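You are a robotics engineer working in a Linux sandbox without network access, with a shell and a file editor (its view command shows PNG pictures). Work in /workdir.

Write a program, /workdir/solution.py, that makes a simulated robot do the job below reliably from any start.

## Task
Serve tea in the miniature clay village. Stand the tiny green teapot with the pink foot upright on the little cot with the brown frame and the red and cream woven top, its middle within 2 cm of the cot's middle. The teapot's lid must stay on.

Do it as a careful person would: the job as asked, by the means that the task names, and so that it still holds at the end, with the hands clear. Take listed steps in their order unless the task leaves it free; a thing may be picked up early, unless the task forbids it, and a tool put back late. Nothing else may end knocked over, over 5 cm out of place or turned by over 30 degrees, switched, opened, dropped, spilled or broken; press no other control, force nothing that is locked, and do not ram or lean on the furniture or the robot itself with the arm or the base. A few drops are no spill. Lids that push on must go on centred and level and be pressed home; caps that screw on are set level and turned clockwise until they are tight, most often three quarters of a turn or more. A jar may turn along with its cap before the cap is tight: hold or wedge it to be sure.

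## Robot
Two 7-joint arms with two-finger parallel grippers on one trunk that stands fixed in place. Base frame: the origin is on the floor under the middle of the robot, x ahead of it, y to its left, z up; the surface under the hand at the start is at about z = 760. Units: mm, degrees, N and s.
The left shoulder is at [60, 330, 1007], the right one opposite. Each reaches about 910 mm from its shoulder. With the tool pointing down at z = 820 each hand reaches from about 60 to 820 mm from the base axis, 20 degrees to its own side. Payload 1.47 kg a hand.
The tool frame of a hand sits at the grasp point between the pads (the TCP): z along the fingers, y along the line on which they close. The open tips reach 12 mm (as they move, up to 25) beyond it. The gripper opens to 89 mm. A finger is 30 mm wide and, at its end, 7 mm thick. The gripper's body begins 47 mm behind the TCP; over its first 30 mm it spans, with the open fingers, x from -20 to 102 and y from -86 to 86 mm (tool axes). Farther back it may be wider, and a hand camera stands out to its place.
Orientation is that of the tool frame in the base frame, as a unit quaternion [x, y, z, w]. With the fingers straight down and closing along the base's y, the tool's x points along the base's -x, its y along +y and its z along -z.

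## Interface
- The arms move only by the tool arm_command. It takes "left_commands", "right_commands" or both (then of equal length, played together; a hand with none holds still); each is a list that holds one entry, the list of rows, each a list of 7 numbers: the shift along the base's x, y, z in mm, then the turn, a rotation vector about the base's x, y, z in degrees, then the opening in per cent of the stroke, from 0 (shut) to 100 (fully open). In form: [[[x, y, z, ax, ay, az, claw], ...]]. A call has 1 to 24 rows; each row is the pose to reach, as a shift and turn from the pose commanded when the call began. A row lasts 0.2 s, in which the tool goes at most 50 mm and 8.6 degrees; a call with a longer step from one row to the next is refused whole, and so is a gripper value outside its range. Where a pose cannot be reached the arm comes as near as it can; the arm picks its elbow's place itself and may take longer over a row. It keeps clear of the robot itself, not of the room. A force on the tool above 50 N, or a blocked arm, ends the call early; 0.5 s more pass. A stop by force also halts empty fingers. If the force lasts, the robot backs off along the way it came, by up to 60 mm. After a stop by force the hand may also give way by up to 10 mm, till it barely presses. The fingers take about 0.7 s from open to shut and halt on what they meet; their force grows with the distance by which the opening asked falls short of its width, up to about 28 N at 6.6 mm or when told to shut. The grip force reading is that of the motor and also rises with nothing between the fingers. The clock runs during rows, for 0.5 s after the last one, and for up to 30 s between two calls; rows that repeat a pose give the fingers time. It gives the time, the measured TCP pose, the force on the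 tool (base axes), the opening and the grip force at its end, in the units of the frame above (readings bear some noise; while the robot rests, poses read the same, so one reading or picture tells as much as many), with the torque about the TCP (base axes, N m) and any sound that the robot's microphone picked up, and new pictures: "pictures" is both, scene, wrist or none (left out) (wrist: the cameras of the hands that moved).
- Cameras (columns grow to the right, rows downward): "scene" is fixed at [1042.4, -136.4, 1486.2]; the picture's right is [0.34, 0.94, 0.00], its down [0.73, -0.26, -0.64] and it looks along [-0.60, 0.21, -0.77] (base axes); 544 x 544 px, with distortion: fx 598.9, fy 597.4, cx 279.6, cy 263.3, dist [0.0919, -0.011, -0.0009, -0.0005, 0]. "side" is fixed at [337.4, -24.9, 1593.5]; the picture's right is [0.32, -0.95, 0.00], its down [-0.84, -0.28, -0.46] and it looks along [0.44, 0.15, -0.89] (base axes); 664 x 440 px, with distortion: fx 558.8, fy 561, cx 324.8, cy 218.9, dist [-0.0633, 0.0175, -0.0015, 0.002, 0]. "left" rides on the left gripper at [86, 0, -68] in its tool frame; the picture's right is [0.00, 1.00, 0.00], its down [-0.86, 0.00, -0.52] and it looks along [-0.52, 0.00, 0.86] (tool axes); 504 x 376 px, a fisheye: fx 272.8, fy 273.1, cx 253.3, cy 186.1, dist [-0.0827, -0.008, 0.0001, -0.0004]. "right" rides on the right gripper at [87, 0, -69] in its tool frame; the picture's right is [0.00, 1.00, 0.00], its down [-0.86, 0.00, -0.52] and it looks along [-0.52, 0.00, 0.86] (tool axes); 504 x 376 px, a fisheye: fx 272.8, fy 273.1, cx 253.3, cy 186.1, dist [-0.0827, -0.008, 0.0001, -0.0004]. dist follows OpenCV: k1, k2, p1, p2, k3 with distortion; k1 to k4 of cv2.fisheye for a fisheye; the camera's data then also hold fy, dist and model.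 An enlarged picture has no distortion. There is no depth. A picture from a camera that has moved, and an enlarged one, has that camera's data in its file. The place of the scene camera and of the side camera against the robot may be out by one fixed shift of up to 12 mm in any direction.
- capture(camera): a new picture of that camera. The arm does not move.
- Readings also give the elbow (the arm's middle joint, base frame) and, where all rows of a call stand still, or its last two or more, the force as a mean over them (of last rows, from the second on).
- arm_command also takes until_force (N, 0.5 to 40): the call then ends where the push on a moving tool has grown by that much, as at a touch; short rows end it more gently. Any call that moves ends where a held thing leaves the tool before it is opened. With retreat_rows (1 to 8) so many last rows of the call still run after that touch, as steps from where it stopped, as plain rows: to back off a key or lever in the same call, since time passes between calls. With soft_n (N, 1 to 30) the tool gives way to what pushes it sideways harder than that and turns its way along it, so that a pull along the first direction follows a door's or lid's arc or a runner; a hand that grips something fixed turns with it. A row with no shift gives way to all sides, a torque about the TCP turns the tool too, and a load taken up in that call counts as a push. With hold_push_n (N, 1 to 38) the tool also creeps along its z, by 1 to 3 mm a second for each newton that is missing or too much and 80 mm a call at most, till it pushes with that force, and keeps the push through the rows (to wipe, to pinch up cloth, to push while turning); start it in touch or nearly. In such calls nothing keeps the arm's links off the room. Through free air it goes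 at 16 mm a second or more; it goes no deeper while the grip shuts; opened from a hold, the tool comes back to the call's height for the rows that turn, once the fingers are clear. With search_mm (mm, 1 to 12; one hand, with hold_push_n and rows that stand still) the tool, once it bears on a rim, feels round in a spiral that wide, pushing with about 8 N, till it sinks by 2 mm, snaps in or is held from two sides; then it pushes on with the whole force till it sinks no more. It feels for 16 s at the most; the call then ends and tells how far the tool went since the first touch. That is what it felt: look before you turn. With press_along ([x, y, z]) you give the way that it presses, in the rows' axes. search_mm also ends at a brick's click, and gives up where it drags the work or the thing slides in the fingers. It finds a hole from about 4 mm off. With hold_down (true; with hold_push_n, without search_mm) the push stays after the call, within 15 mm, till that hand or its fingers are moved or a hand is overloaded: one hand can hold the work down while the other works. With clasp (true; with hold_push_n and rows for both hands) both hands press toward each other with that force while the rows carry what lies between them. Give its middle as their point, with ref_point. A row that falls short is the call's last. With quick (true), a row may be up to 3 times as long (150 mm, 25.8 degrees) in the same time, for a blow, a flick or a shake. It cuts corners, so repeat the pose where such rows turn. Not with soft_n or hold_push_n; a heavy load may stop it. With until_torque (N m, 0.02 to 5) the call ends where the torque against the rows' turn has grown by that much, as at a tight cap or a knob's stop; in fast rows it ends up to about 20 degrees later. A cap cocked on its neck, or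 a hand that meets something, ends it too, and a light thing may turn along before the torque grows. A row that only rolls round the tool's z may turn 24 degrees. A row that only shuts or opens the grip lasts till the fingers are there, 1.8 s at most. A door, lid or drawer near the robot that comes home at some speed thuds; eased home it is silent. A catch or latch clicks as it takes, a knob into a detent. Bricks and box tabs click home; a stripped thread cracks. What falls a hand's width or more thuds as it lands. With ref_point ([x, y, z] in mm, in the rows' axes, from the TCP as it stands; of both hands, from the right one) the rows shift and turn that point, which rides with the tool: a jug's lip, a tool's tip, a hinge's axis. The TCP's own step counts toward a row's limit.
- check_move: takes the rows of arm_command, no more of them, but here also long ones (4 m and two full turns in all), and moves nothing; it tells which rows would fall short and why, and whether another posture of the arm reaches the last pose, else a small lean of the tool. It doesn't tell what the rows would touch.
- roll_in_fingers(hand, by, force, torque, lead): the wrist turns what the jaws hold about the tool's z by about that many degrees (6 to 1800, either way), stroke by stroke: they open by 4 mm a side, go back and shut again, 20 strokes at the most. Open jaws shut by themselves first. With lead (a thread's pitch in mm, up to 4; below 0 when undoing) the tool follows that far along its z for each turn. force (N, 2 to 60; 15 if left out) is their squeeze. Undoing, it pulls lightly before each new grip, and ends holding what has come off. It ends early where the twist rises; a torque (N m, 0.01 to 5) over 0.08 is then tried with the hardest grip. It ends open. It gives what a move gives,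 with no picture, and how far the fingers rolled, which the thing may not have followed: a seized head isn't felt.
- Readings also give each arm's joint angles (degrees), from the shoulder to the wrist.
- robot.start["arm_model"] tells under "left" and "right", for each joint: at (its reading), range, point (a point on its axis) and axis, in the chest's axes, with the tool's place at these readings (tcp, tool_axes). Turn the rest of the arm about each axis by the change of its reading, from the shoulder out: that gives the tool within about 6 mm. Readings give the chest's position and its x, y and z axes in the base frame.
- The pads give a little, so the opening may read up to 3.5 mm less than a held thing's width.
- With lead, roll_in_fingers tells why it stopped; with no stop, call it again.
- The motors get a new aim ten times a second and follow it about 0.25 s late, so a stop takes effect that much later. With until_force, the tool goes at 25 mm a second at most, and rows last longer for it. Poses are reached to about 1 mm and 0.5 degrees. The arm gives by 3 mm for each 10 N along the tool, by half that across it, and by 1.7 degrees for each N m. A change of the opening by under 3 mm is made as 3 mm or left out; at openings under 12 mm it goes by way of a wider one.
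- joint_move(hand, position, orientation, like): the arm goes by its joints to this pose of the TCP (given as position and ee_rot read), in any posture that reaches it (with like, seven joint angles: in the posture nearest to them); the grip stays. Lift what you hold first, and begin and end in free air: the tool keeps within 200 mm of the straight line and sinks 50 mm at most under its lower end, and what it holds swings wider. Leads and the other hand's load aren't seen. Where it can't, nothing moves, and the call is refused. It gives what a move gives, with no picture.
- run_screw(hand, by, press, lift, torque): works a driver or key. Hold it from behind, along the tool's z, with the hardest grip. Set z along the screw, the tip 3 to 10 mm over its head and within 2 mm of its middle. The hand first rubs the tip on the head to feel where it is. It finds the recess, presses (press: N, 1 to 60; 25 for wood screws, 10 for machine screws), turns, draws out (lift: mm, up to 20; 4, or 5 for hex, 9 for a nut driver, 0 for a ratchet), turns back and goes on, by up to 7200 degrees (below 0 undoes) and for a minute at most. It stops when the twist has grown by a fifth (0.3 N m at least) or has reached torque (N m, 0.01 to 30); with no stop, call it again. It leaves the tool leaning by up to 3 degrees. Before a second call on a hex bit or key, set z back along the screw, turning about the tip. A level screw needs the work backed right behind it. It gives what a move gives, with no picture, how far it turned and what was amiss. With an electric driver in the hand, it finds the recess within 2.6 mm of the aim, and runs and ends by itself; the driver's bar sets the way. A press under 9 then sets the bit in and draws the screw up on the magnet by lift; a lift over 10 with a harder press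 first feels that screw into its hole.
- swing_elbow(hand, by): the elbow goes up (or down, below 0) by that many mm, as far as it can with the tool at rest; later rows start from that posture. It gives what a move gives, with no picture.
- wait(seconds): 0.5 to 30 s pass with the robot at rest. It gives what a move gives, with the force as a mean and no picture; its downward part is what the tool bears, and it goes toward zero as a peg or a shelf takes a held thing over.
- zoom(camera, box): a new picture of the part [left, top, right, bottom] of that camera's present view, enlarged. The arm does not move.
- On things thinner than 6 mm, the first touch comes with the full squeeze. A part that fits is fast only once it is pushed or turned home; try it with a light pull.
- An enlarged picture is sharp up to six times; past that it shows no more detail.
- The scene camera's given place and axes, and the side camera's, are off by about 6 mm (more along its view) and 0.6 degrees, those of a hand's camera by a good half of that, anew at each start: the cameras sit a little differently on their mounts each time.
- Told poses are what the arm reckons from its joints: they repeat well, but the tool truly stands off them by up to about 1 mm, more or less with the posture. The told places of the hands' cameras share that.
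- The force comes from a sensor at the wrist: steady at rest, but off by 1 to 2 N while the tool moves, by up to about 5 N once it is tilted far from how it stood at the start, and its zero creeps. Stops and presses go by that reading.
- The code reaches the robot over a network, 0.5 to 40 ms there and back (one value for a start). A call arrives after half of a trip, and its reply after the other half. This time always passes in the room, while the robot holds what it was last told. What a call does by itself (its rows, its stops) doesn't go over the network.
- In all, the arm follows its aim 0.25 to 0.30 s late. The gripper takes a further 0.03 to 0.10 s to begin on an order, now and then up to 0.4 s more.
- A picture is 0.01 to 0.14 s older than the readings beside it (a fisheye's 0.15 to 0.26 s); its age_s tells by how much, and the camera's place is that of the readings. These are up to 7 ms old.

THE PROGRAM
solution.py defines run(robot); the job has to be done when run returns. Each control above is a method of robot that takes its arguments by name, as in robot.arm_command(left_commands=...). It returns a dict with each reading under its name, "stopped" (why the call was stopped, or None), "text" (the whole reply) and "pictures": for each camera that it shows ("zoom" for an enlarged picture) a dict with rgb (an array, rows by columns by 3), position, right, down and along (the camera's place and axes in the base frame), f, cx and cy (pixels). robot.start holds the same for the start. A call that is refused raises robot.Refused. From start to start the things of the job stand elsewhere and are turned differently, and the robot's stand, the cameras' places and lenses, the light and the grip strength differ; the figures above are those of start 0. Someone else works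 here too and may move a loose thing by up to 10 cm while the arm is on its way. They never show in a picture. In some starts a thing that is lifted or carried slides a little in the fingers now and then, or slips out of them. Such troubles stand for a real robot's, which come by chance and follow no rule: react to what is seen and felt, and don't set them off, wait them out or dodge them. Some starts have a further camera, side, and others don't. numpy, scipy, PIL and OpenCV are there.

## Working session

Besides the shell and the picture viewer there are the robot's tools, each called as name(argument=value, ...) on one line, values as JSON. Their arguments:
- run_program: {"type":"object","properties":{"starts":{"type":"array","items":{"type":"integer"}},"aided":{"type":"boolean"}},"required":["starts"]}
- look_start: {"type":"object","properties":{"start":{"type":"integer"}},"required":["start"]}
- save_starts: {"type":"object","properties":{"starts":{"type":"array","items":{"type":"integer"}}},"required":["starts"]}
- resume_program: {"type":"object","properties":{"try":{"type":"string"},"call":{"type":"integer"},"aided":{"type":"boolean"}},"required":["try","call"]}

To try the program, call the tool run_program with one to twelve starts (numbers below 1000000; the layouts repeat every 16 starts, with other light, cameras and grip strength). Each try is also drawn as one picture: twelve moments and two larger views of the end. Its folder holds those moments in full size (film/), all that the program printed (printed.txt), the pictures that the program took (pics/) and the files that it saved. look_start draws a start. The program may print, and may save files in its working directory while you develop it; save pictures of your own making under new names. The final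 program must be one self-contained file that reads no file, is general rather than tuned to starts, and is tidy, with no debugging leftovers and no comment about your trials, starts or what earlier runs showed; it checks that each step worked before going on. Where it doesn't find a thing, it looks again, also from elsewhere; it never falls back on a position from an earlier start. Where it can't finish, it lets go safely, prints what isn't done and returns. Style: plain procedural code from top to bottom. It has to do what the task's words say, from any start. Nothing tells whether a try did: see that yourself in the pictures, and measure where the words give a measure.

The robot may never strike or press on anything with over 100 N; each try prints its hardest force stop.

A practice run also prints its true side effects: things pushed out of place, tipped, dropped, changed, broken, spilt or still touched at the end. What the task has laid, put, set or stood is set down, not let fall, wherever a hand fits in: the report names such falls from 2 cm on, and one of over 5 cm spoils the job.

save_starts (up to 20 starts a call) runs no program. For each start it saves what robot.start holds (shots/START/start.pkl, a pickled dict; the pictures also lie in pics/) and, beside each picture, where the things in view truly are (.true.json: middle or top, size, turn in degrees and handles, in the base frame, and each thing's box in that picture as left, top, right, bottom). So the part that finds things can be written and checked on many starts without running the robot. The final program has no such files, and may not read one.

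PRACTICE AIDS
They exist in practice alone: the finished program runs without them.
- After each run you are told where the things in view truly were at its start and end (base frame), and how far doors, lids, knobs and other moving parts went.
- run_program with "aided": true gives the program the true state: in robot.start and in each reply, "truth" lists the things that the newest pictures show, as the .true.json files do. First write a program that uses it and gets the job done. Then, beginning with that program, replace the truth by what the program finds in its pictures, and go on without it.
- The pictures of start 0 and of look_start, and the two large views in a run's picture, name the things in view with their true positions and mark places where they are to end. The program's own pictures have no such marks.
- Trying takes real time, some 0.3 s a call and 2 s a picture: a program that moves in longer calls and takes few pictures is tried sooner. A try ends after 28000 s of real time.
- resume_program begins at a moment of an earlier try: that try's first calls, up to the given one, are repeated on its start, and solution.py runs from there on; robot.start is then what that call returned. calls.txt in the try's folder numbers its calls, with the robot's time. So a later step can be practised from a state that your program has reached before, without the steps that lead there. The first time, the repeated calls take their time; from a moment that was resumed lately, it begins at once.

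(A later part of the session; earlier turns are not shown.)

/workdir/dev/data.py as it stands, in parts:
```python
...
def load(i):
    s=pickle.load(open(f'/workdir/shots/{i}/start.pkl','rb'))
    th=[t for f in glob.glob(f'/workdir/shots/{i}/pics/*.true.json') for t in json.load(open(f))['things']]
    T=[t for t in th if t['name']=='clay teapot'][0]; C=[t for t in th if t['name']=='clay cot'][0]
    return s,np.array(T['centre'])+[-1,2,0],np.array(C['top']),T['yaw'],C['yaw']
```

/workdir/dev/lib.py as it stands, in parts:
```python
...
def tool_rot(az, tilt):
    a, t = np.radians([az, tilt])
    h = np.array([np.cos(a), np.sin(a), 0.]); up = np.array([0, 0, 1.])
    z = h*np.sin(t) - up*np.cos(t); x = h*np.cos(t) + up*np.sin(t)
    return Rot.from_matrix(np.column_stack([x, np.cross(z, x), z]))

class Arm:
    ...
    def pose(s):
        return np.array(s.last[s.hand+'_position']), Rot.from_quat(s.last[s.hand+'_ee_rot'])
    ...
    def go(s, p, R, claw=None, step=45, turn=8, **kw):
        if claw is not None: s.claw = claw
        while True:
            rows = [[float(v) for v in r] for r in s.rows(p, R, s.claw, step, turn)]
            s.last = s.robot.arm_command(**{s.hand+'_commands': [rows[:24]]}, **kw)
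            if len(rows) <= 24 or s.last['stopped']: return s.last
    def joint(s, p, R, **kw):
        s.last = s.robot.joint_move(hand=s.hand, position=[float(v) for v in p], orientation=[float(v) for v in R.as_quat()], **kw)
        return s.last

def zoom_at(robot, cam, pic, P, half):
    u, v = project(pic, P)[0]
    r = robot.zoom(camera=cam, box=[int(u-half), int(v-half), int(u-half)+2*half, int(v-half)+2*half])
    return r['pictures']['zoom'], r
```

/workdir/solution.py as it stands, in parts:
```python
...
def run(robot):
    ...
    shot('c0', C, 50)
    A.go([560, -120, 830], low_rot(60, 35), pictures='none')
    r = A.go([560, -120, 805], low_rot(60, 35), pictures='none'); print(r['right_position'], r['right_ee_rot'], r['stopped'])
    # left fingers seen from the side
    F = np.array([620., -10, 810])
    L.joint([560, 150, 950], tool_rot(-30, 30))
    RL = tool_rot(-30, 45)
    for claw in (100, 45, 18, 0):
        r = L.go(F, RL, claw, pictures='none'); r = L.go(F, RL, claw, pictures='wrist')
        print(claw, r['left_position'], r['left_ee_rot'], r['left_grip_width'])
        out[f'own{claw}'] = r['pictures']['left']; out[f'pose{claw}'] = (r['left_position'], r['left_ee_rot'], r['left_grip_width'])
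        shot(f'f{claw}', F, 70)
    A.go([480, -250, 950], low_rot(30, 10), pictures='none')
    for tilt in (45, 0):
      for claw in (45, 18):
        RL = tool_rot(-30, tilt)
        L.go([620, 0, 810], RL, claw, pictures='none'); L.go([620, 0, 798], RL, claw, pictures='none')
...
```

View /workdir/pics/v.png

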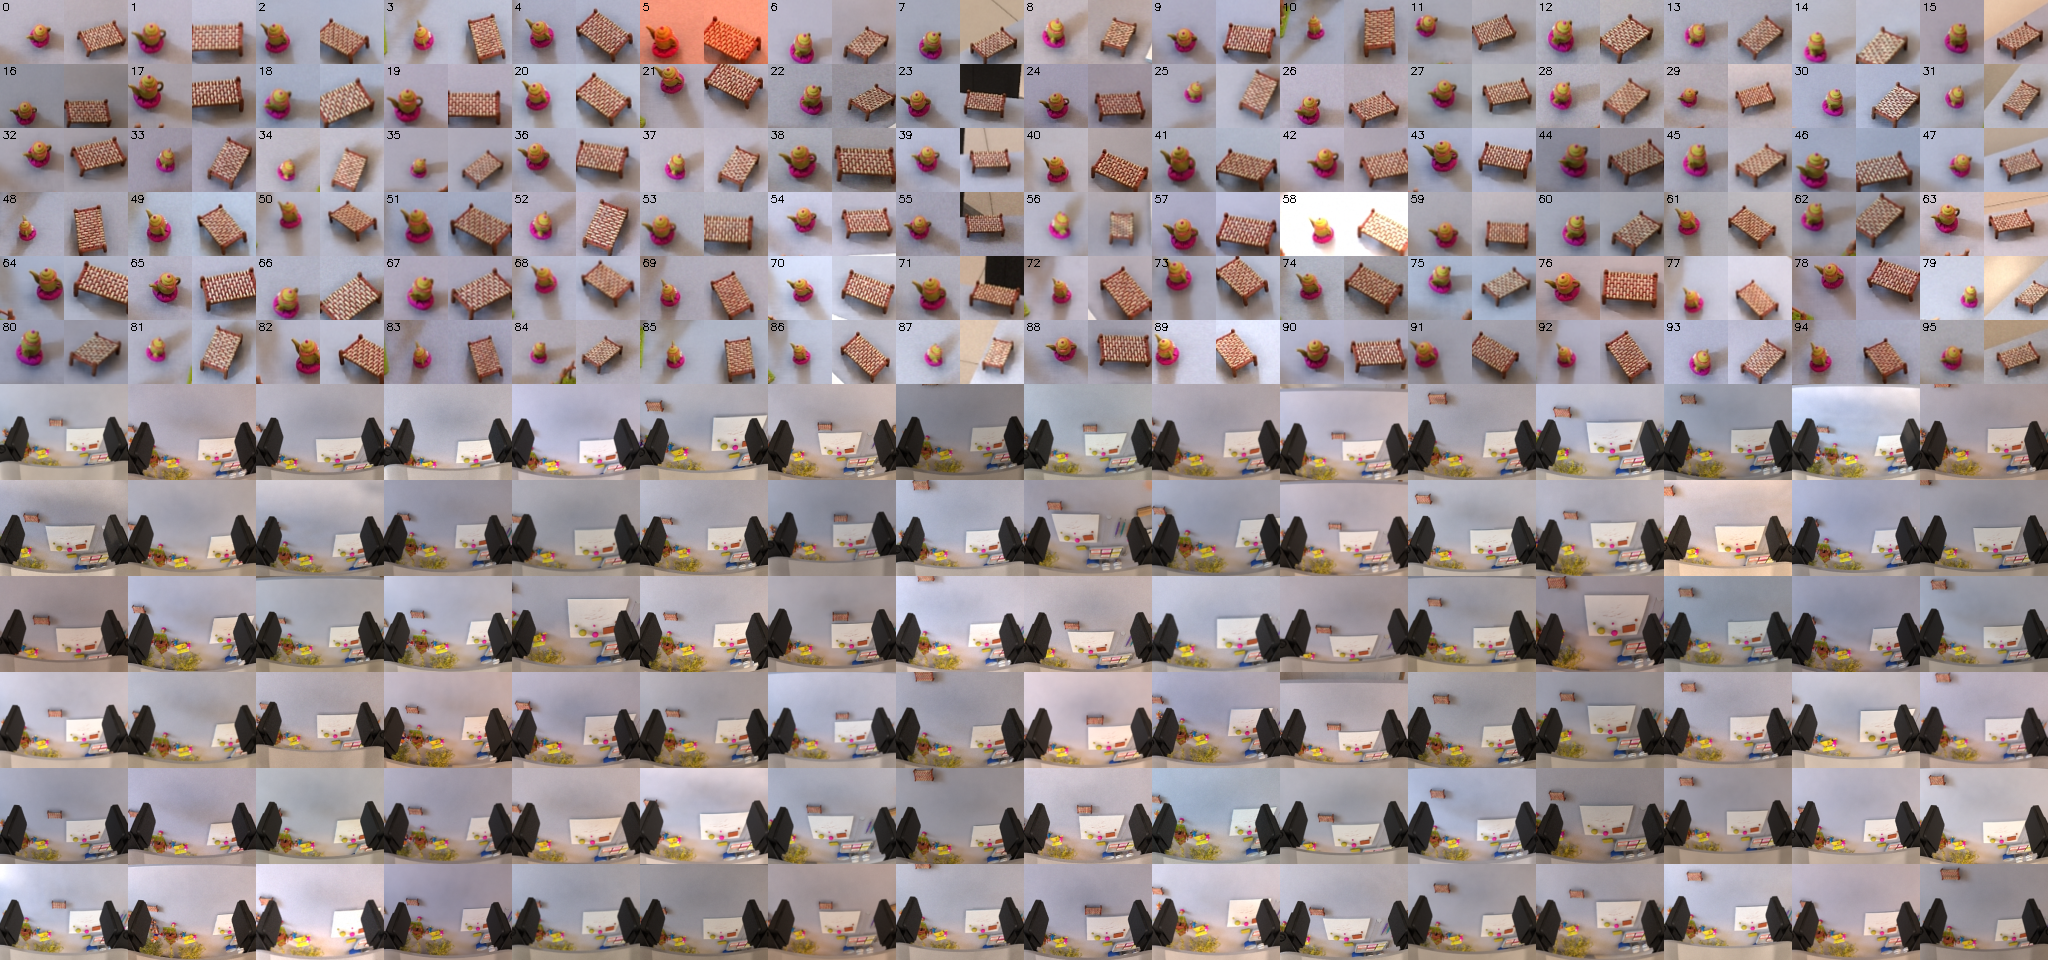

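```bash
cd /workdir; cat dev/lib.py > dev/aided.py; cat >> dev/aided.py <<'EOF'

TILT = 48
def need(hand, xy, az, tilt=TILT, zc=768):
    R = tool_rot(az, tilt); tcp = np.array([*xy[:2], zc]) - R.apply([-15, 0, 25])
    S = np.array([60, 330 if hand == 'left' else -330, 1007.]); z = R.apply([0, 0, 1])
    d = tcp - 247*z - S; al = d@z; pe = np.linalg.norm(d - al*z)
    return np.hypot(al, pe-76)

def run(robot):
    out = {}; state = {}
    def note(r, tag):
        for t in r.get('truth', []):
            if t['name'] in ('clay teapot', 'clay cot', 'clay teapot lid'): state[t['name']] = t
        t = state['clay teapot']; l = state.get('clay teapot lid', {})
        if tag: print(tag, r.get('t'), r.get(hand+'_position'), 'w', r.get(hand+'_grip_width'), 'F', r.get(hand+'_force'), '|', t['centre'], t['yaw'], t['tilt'], l.get('centre'), l.get('tilt'), state['clay cot']['top'], state['clay cot']['yaw'], (r.get('stopped') or '')[:150])
        return r
    def pot():
        t = state['clay teapot']; y = np.radians(t['yaw'])
        return np.array(t['centre']) - [2.1*np.cos(y)+.4, 2.1*np.sin(y), 0], t['yaw']
    def shot(tag, what, half=None):
        r = robot.capture(camera=hand); note(r, None); pic = r['pictures'][hand]
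        P = pot()[0] if what == 'pot' else np.array(state['clay cot']['top'])
        d = np.linalg.norm(P - pic['position'])
        try: z, _ = zoom_at(robot, hand, pic, P, int(272*(32 if what == 'pot' else 50)/d))
        except robot.Refused as e: z = None; print(e)
        out[tag] = dict(full=pic, zoom=z, truth=dict(state), pose=(A.last[hand+'_position'], A.last[hand+'_ee_rot'], A.last[hand+'_grip_width']))
        note(A.last | {'truth': r['truth']}, tag)
    note(robot.start, None)
    T, yaw = pot(); C = np.array(state['clay cot']['top'])
    for cam in ('scene', 'side'):
        pic = robot.start['pictures'][cam]
        for nm, P in (('pot', T), ('cot', C)):
            try: z, _ = zoom_at(robot, cam, pic, P, 45)
            except robot.Refused as e: z = None; print(e)
            out[cam+'_'+nm] = dict(full=pic, zoom=z, truth=dict(state))
    def best(hand, P, yaw):
        c = [(abs((az-yaw+90) % 180-90), az) for az in range(-75, 76) if need(hand, P, az) < 638 and (az < 20 if hand == 'left' else az > -20)]
        return min(c) if c else (999, 0)
    hand = 'left' if best('left', T, yaw)[0] < 30 else 'right'
    az = best(hand, T, yaw)[1]; az = float(np.clip(az, -68, 68)); print(hand, az)
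    A = Arm(robot, hand); other = 'right' if hand == 'left' else 'left'; B = Arm(robot, other)
    B.go([330, 380 if other == 'left' else -380, 1080], B.pose()[1], pictures='none')
    def at(P, az, dz, back=0):
        R = tool_rot(az, TILT); a = np.radians(az)
        return np.array([P[0]-back*np.cos(a), P[1]-back*np.sin(a), 760+dz]) - R.apply([-15, 0, 25]), R
    A.joint(*at(T, az, 130, 50)); note(A.go(*at(T, az, 125, 50), 40, pictures='scene'), 'high')
    shot('high', 'pot')
    note(A.go(*at(pot()[0], az, 45, 25), pictures='none'), None); shot('pre', 'pot')
    note(A.go(*at(pot()[0], az, 40, 0), pictures='none'), None)
    note(A.go(*at(pot()[0], az, 8, 0), step=8, pictures='none'), None); shot('open', 'pot')
    p, R = A.pose()
    note(A.go(p, R, 27, pictures='none'), None); note(A.go(p, R, 14, pictures='none'), None); shot('closed', 'pot'); print(A.last[hand+'_grip_force'], A.last[hand+'_joint angles'])
    T = pot()[0]
    note(A.go(*at(T, az, 8+25), step=6, pictures='scene'), None); shot('lifted', 'pot')
    C = np.array(state['clay cot']['top'])
    az2 = best(hand, C, state['clay cot']['yaw'])[1]; az2 = float(np.clip(az2, -68, 68))
    note(A.go(*at(C, az2, 8+25, 55), step=15, turn=3, pictures='scene'), None); shot('standoff', 'cot')
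    C = np.array(state['clay cot']['top'])
    note(A.go(*at(C, az2, 8+25), step=12, pictures='scene'), None); shot('hover', 'cot'); shot('hover_pot', 'pot')
    note(A.go(*at(C, az2, 8+11), step=1.0, until_force=2.5, pictures='none'), None); shot('down', 'pot')
    p, R = A.pose()
    note(A.go(p, R, 40, pictures='none'), None); shot('released', 'pot')
    note(A.go(p + [0, 0, 45], R, step=8, pictures='scene'), None); shot('after', 'pot')
    note(A.go(*at(C, az2, 130, 50), pictures='scene'), 'end')
    pickle.dump(out, open('views.pkl', 'wb'))
EOF
cp dev/aided.py solution.py
```

```text
(no output)
```

run_program(starts=[0,10], aided=true)

```text
start 0: the program ran to its end; ended at 28 s after 41 calls; force stops 0; side effects: none; picture: runs/008_start0/film.png
truly, at the start (base frame, mm): clay teapot middle [804.0, -18.0, 771.0], turned -86.0 degrees; clay cot top [680.0, 161.0, 775.0], turned -90.0 degrees; clay charpai cot middle [680.0, 161.0, 770.0], turned -90.0 degrees; orange clay figurine middle [762.0, -133.0, 779.0], turned -90.0 degrees; clay ox middle [789.0, -127.0, 787.0], turned -90.0 degrees; clay teacup with pressed-on saucer middle [762.0, -254.0, 769.0], turned -78.0 degrees
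truly, at the end (base frame, mm): clay teapot middle [680.0, 160.0, 787.0], turned -86.0 degrees; clay cot top [680.0, 161.0, 775.0], turned -90.0 degrees; clay teapot lid middle [680.0, 162.0, 801.0], turned -86.0 degrees; clay charpai cot middle [680.0, 161.0, 770.0], turned -90.0 degrees; pea of soft clay middle [842.0, 236.0, 772.0]; white work tile middle [825.0, 310.0, 763.0], turned -90.0 degrees; pea of soft clay middle [843.0, 301.0, 771.0]; soft clay ball middle [874.0, 260.0, 779.0]; pea of soft clay middle [829.0, 384.0, 772.0]; soft clay ball middle [890.0, 310.0, 778.0]; soft clay slab middle [875.0, 365.0, 771.0]; pink clay figurine middle [912.0, 100.0, 783.0], turned -90.0 degrees; blue clay figurine middle [885.0, 34.0, 782.0], turned -90.0 degrees; acrylic roller middle [835.0, 450.0, 772.0], turned 0.0 degrees; clay doll middle [894.0, 17.0, 784.0], turned -90.0 degrees; clay rose middle [931.0, 67.0, 776.0], turned -90.0 degrees
truly, parts that move: clay house door turns from 0 (shut) to 100 (open) degrees: 38 at the start, 38 to 38 on the way, 38 at the end
left -68.0
high 6.6 [780.7, 38.8, 913.3] w 35.1 F [-0.6, 0.5, 1.3] | [804.0, -18.0, 771.0] -86.0 0 [803.0, -16.0, 786.0] 0 [680.0, 161.0, 775.0] -90.0 
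high 6.6 [780.7, 38.8, 913.3] w 35.1 F [-0.6, 0.5, 1.3] | [804.0, -18.0, 771.0] -86.0 0 [803.0, -16.0, 786.0] 0 [680.0, 161.0, 775.0] -90.0 
pre 7.8 [790.7, 14.9, 833.3] w 35.1 F [-0.7, 0.6, 0.8] | [804.0, -18.0, 771.0] -86.0 0 [803.0, -16.0, 786.0] 0 [680.0, 161.0, 775.0] -90.0 
open 10.2 [800.2, -8.8, 794.9] w 35.1 F [-0.8, 0.1, 1.2] | [804.0, -18.0, 771.0] -86.0 0 [803.0, -16.0, 786.0] 0 [680.0, 161.0, 775.0] -90.0 
closed 12.7 [800.2, -8.8, 795.4] w 18.1 F [-0.8, 0.3, 1.0] | [803.0, -17.0, 772.0] -86.0 0 [804.0, -15.0, 787.0] 0 [680.0, 161.0, 775.0] -90.0 
16.5 [14.8, 70.8, 7.5, 48.3, 49.5, 40.0, -85.7]
lifted 14.3 [800.3, -6.5, 821.1] w 18.1 F [-0.8, 0.4, 0.9] | [803.0, -15.0, 798.0] -86.0 0 [803.0, -13.0, 812.0] 0 [680.0, 161.0, 775.0] -90.0 
standoff 18.8 [655.6, 219.8, 821.0] w 18.1 F [-0.3, 0.6, 1.0] | [659.0, 211.0, 798.0] -86.0 0 [659.0, 214.0, 812.0] 0 [680.0, 161.0, 775.0] -90.0 
hover 20.4 [676.3, 169.1, 820.8] w 18.1 F [-0.6, 0.5, 1.1] | [680.0, 160.0, 798.0] -86.0 0 [680.0, 163.0, 812.0] 0 [680.0, 161.0, 775.0] -90.0 
hover_pot 20.4 [676.3, 169.1, 820.8] w 18.1 F [-0.6, 0.5, 1.1] | [680.0, 160.0, 798.0] -86.0 0 [680.0, 163.0, 812.0] 0 [680.0, 161.0, 775.0] -90.0 
down 24.0 [677.0, 168.6, 809.6] w 18.1 F [-0.5, 0.5, 1.3] | [680.0, 160.0, 787.0] -86.0 0 [680.0, 162.0, 801.0] 0 [680.0, 161.0, 775.0] -90.0 stopped in row 14 (left hand): the force on the tool changed by as much as was asked; the commanded pose now lies on the row's line, as far along as t
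released 25.4 [677.0, 168.6, 809.6] w 35.9 F [-0.6, 0.4, 1.2] | [680.0, 160.0, 787.0] -86.0 0 [680.0, 162.0, 801.0] 0 [680.0, 161.0, 775.0] -90.0 
after 27.3 [676.4, 168.4, 854.1] w 35.9 F [-0.7, 0.4, 0.9] | [680.0, 160.0, 787.0] -86.0 0 [680.0, 162.0, 801.0] 0 [680.0, 161.0, 775.0] -90.0 
end 28.5 [657.9, 215.4, 918.3] w 35.9 F [-0.7, 0.2, 0.9] | [680.0, 160.0, 787.0] -86.0 0 [680.0, 162.0, 801.0] 0 [680.0, 161.0, 775.0] -90.0

start 10: the program ran to its end; ended at 27 s after 41 calls; force stops 0; side effects: none; picture: runs/008_start10/film.png
truly, at the start (base frame, mm): clay teapot middle [854.0, -68.0, 771.0], turned -86.0 degrees; clay cot top [730.0, 143.0, 775.0], turned -90.0 degrees; clay charpai cot middle [730.0, 143.0, 770.0], turned -90.0 degrees
truly, at the end (base frame, mm): clay teapot middle [731.0, 142.0, 787.0], turned -88.0 degrees; clay cot top [730.0, 143.0, 775.0], turned -90.0 degrees; clay teapot lid middle [731.0, 145.0, 801.0], turned -89.0 degrees; clay charpai cot middle [730.0, 143.0, 770.0], turned -90.0 degrees; pea of soft clay middle [892.0, 186.0, 772.0]; blue clay figurine middle [935.0, -16.0, 782.0], turned -90.0 degrees; soft clay ball middle [924.0, 210.0, 779.0]; white work tile middle [875.0, 260.0, 763.0], turned -90.0 degrees; pea of soft clay middle [893.0, 251.0, 771.0]; pink clay figurine middle [962.0, 50.0, 783.0], turned -90.0 degrees; clay doll middle [943.0, -33.0, 784.0], turned -90.0 degrees; clay rose middle [981.0, 17.0, 776.0], turned -90.0 degrees; soft clay ball middle [940.0, 260.0, 778.0]; orange clay figurine middle [812.0, -183.0, 779.0], turned -90.0 degrees; clay ox middle [839.0, -177.0, 787.0], turned -90.0 degrees; yellow clay bench middle [993.0, 9.0, 783.0], turned -90.0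 degrees
truly, parts that move: clay house door turns from 0 (shut) to 100 (open) degrees: 38 at the start, 38 to 38 on the way, 38 at the end
right 58.0
high 6.3 [822.9, -114.9, 912.7] w 35.1 F [0.3, -1.0, -0.7] | [854.0, -68.0, 771.0] -86.0 0 [853.0, -66.0, 786.0] 0 [730.0, 143.0, 775.0] -90.0 
high 6.3 [822.9, -114.9, 912.7] w 35.1 F [0.3, -1.0, -0.7] | [854.0, -68.0, 771.0] -86.0 0 [853.0, -66.0, 786.0] 0 [730.0, 143.0, 775.0] -90.0 
pre 7.6 [835.0, -94.4, 832.3] w 35.1 F [0.3, -1.2, -1.3] | [854.0, -68.0, 771.0] -86.0 0 [853.0, -66.0, 786.0] 0 [730.0, 143.0, 775.0] -90.0 
open 10.3 [848.7, -73.1, 796.4] w 35.1 F [0.1, -1.1, -0.7] | [854.0, -68.0, 771.0] -86.0 0 [853.0, -66.0, 786.0] 0 [730.0, 143.0, 775.0] -90.0 
closed 12.7 [848.5, -73.1, 796.1] w 18.1 F [0.3, -0.9, -0.2] | [854.0, -67.0, 771.0] -98.0 0 [855.0, -64.0, 786.0] 0 [730.0, 143.0, 775.0] -90.0 
16.3 [6.6, 74.8, 14.9, 43.0, 38.1, 36.2, -77.6]
lifted 14.3 [849.3, -72.1, 820.8] w 18.1 F [0.3, -1.2, -0.9] | [854.0, -66.0, 796.0] -98.0 0 [855.0, -63.0, 810.0] 0 [730.0, 143.0, 775.0] -90.0 
standoff 18.1 [706.3, 85.1, 821.1] w 18.1 F [0.4, -1.3, -0.7] | [710.0, 92.0, 797.0] -89.0 0 [711.0, 95.0, 811.0] 0 [730.0, 143.0, 775.0] -90.0 
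hover 19.7 [727.3, 134.6, 821.1] w 18.1 F [0.3, -2.1, -0.9] | [731.0, 142.0, 796.0] -88.0 0 [732.0, 144.0, 811.0] 0 [730.0, 143.0, 775.0] -90.0 
hover_pot 19.7 [727.3, 134.6, 821.1] w 18.1 F [0.3, -2.1, -0.9] | [731.0, 142.0, 796.0] -89.0 0 [732.0, 144.0, 811.0] 0 [730.0, 143.0, 775.0] -90.0 
down 23.3 [726.9, 134.8, 811.3] w 18.1 F [0.7, -1.3, -0.1] | [731.0, 142.0, 787.0] -88.0 0 [731.0, 145.0, 801.0] 0 [730.0, 143.0, 775.0] -90.0 stopped in row 14 (right hand): the force on the tool changed by as much as was asked; the commanded pose now lies on the row's line, as far along as 
released 24.3 [726.9, 134.9, 811.5] w 35.1 F [0.8, -1.5, -0.7] | [731.0, 142.0, 787.0] -88.0 0 [731.0, 145.0, 801.0] 0 [730.0, 143.0, 775.0] -90.0 
after 26.2 [727.2, 134.5, 855.9] w 35.1 F [0.9, -1.4, -1.1] | [731.0, 142.0, 787.0] -88.0 0 [731.0, 145.0, 801.0] 0 [730.0, 143.0, 775.0] -90.0 
end 27.4 [708.1, 88.8, 917.8] w 35.1 F [0.4, -1.4, -0.1] | [731.0, 142.0, 787.0] -88.0 0 [731.0, 145.0, 801.0] 0 [730.0, 143.0, 775.0] -90.0
```

```bash
cd /workdir; python3 -c "
import pickle,cv2,numpy as np,sys
o=pickle.load(open('runs/008_start10/views.pkl','rb'))
ks=['high','pre','open','closed','standoff','hover','down','after']
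a=np.hstack([cv2.resize(o[k]['full']['rgb'][:,:,::-1],(400,298),interpolation=cv2.INTER_AREA) for k in ks]); b=np.hstack([cv2.resize(o[k]['zoom']['rgb'][:,:,::-1],(400,400),interpolation=cv2.INTER_AREA) for k in ks])
cv2.imwrite('pics/v.png',np.vstack([a[:,:1600],b[:,:1600],a[:,1600:],b[:,1600:]]))
"; cat runs/008_start10/calls.txt | head -12 | cut -c1-200
```

```text
1 0.1 s zoom
2 0.1 s zoom
3 0.2 s zoom
4 0.2 s zoom
5 2.8 s arm_command
6 5.0 s joint_move
7 6.3 s arm_command
8 6.4 s capture
9 6.4 s zoom
10 7.6 s arm_command
11 7.6 s capture
12 7.7 s zoom
```

View /workdir/pics/v.png

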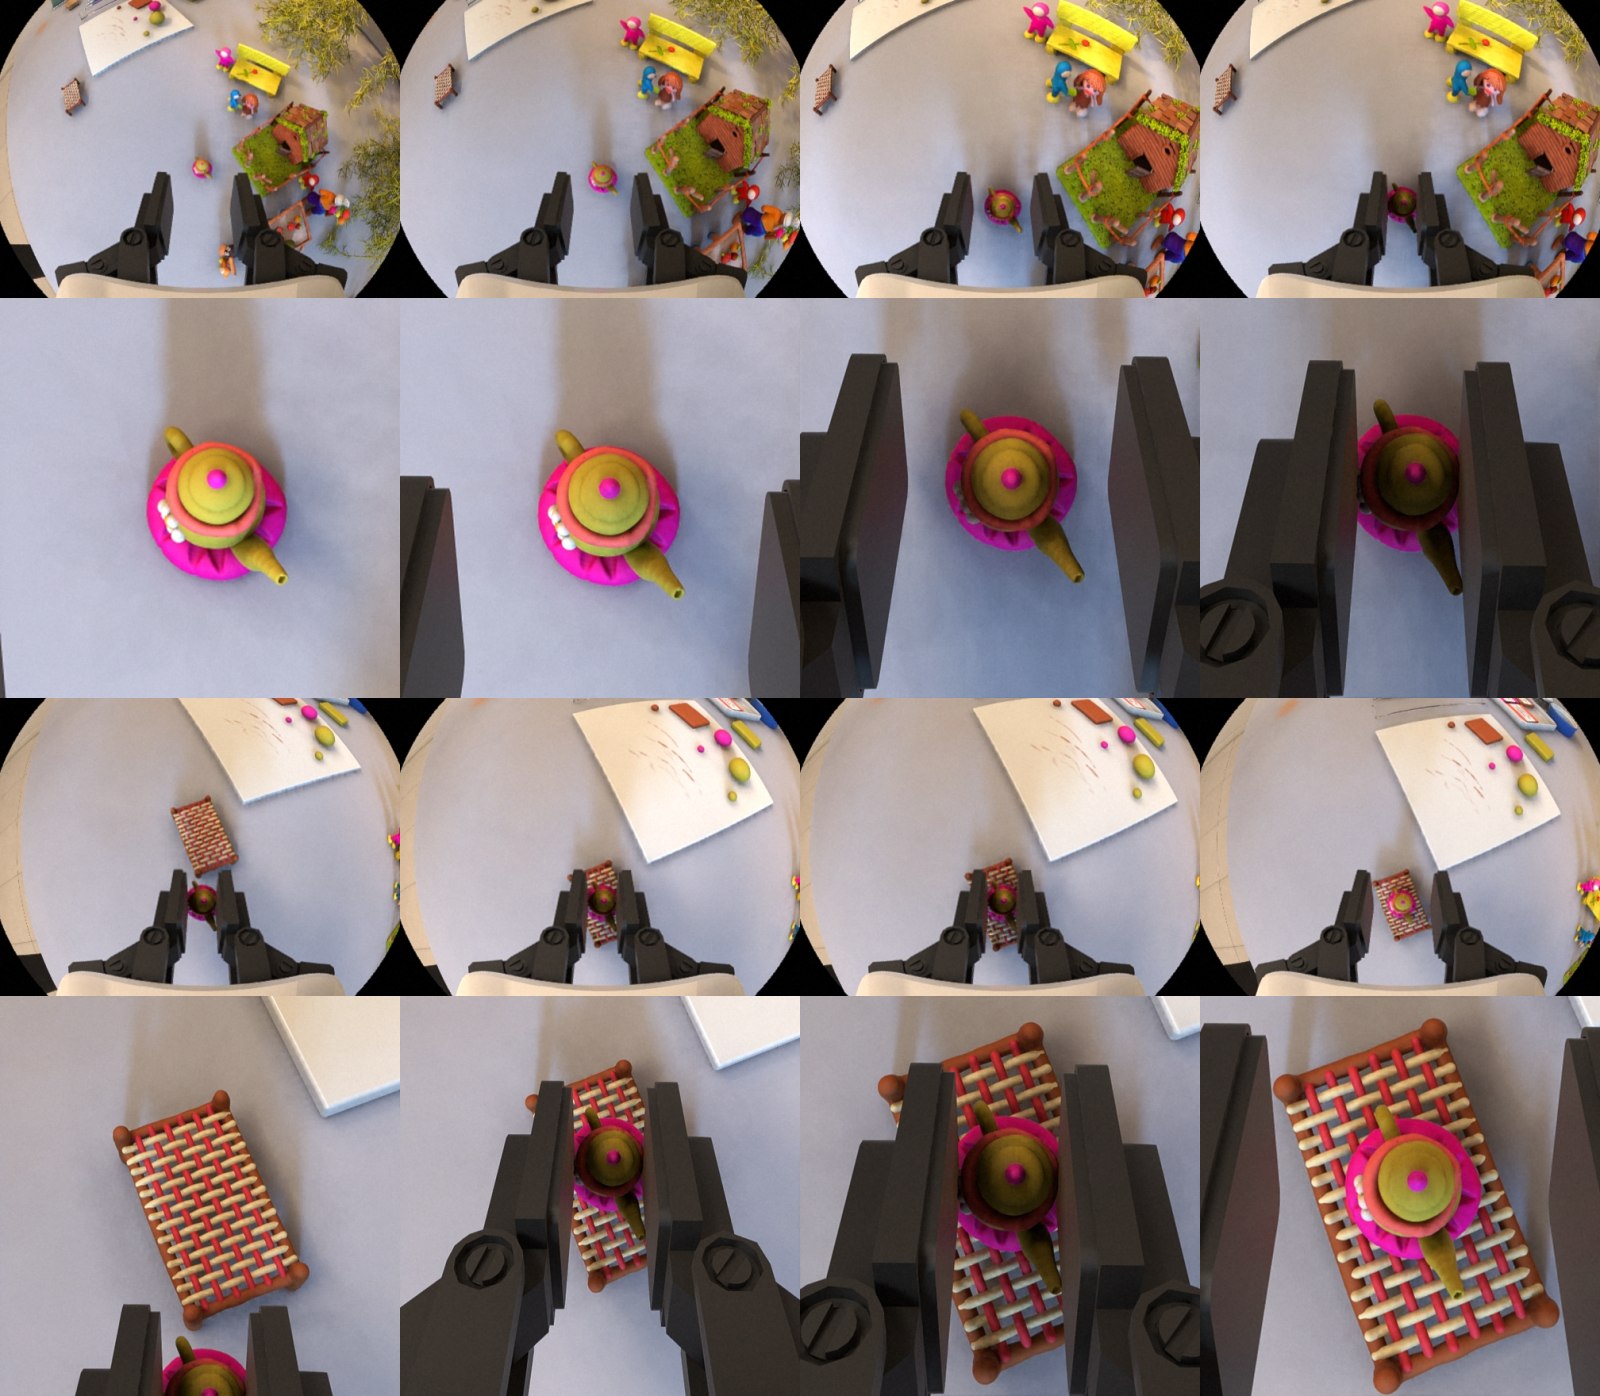

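View /workdir/runs/008_start10/film.png

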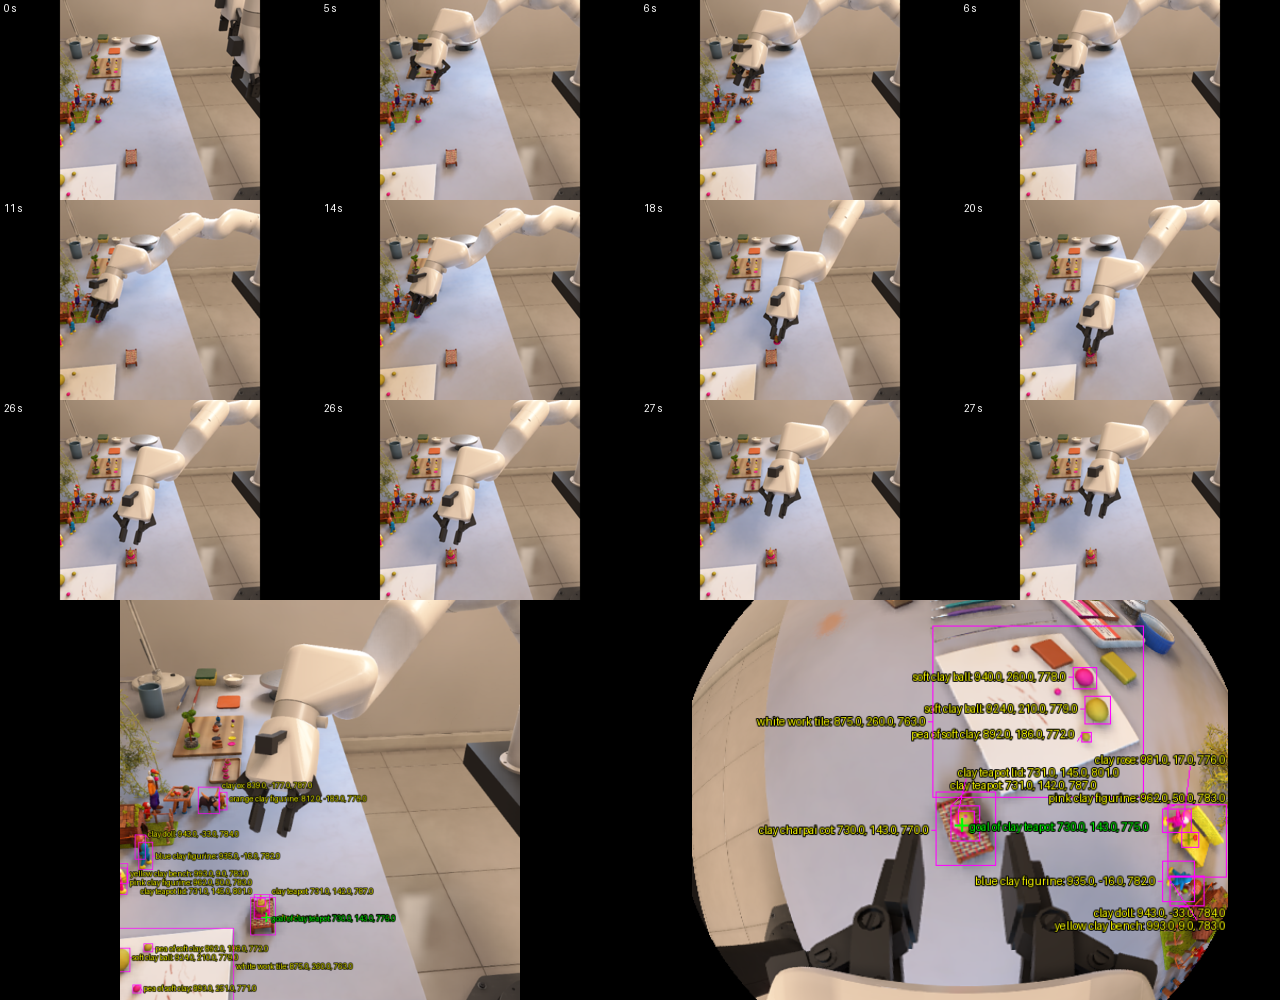

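```bash
cd /workdir; python3 - <<'EOF'
s=open('dev/aided.py').read()
s=s.replace("def run(robot):\n","def run(robot):\n    log = open('log.txt', 'w')\n    def print(*a): log.write(' '.join(map(str, a)) + '\\n'); log.flush()\n")
s=s.replace("pictures='scene'","pictures='wrist'")
open('dev/aided.py','w').write(s); open('solution.py','w').write(s)
EOF
cat > dev/sumlog.py <<'EOF'
import sys,glob,re
for d in sorted(glob.glob(f'/workdir/runs/{sys.argv[1]}_start*'),key=lambda s:int(s.split('start')[-1])):
    print(d.split('/')[-1],end=' ')
    for l in open(d+'/log.txt'):
        w=l.split()
        if w[0] in('left','right'): print(l.strip(),end=' ')
        if w[0] in ('high','open','closed','lifted','standoff','hover','down','end'):
            m=re.search(r'\] w (\S+) .*\| (\[.*?\]) (\S+) (\S+) (\[.*?\]|None) \S+ (\[.*?\]) (\S+)(.*)',l)
            f=lambda s: s.replace('.0','').replace(' ','')
            if w[0] in sys.argv[2].split(','): print('|',w[0],'w'+m[1],f(m[2]),f(m[3]),f(m[4]),'cot',f(m[6])[:-5],f(m[7]),m[8][:25],end='')
    print()
EOF
```

```text
(no output)
```

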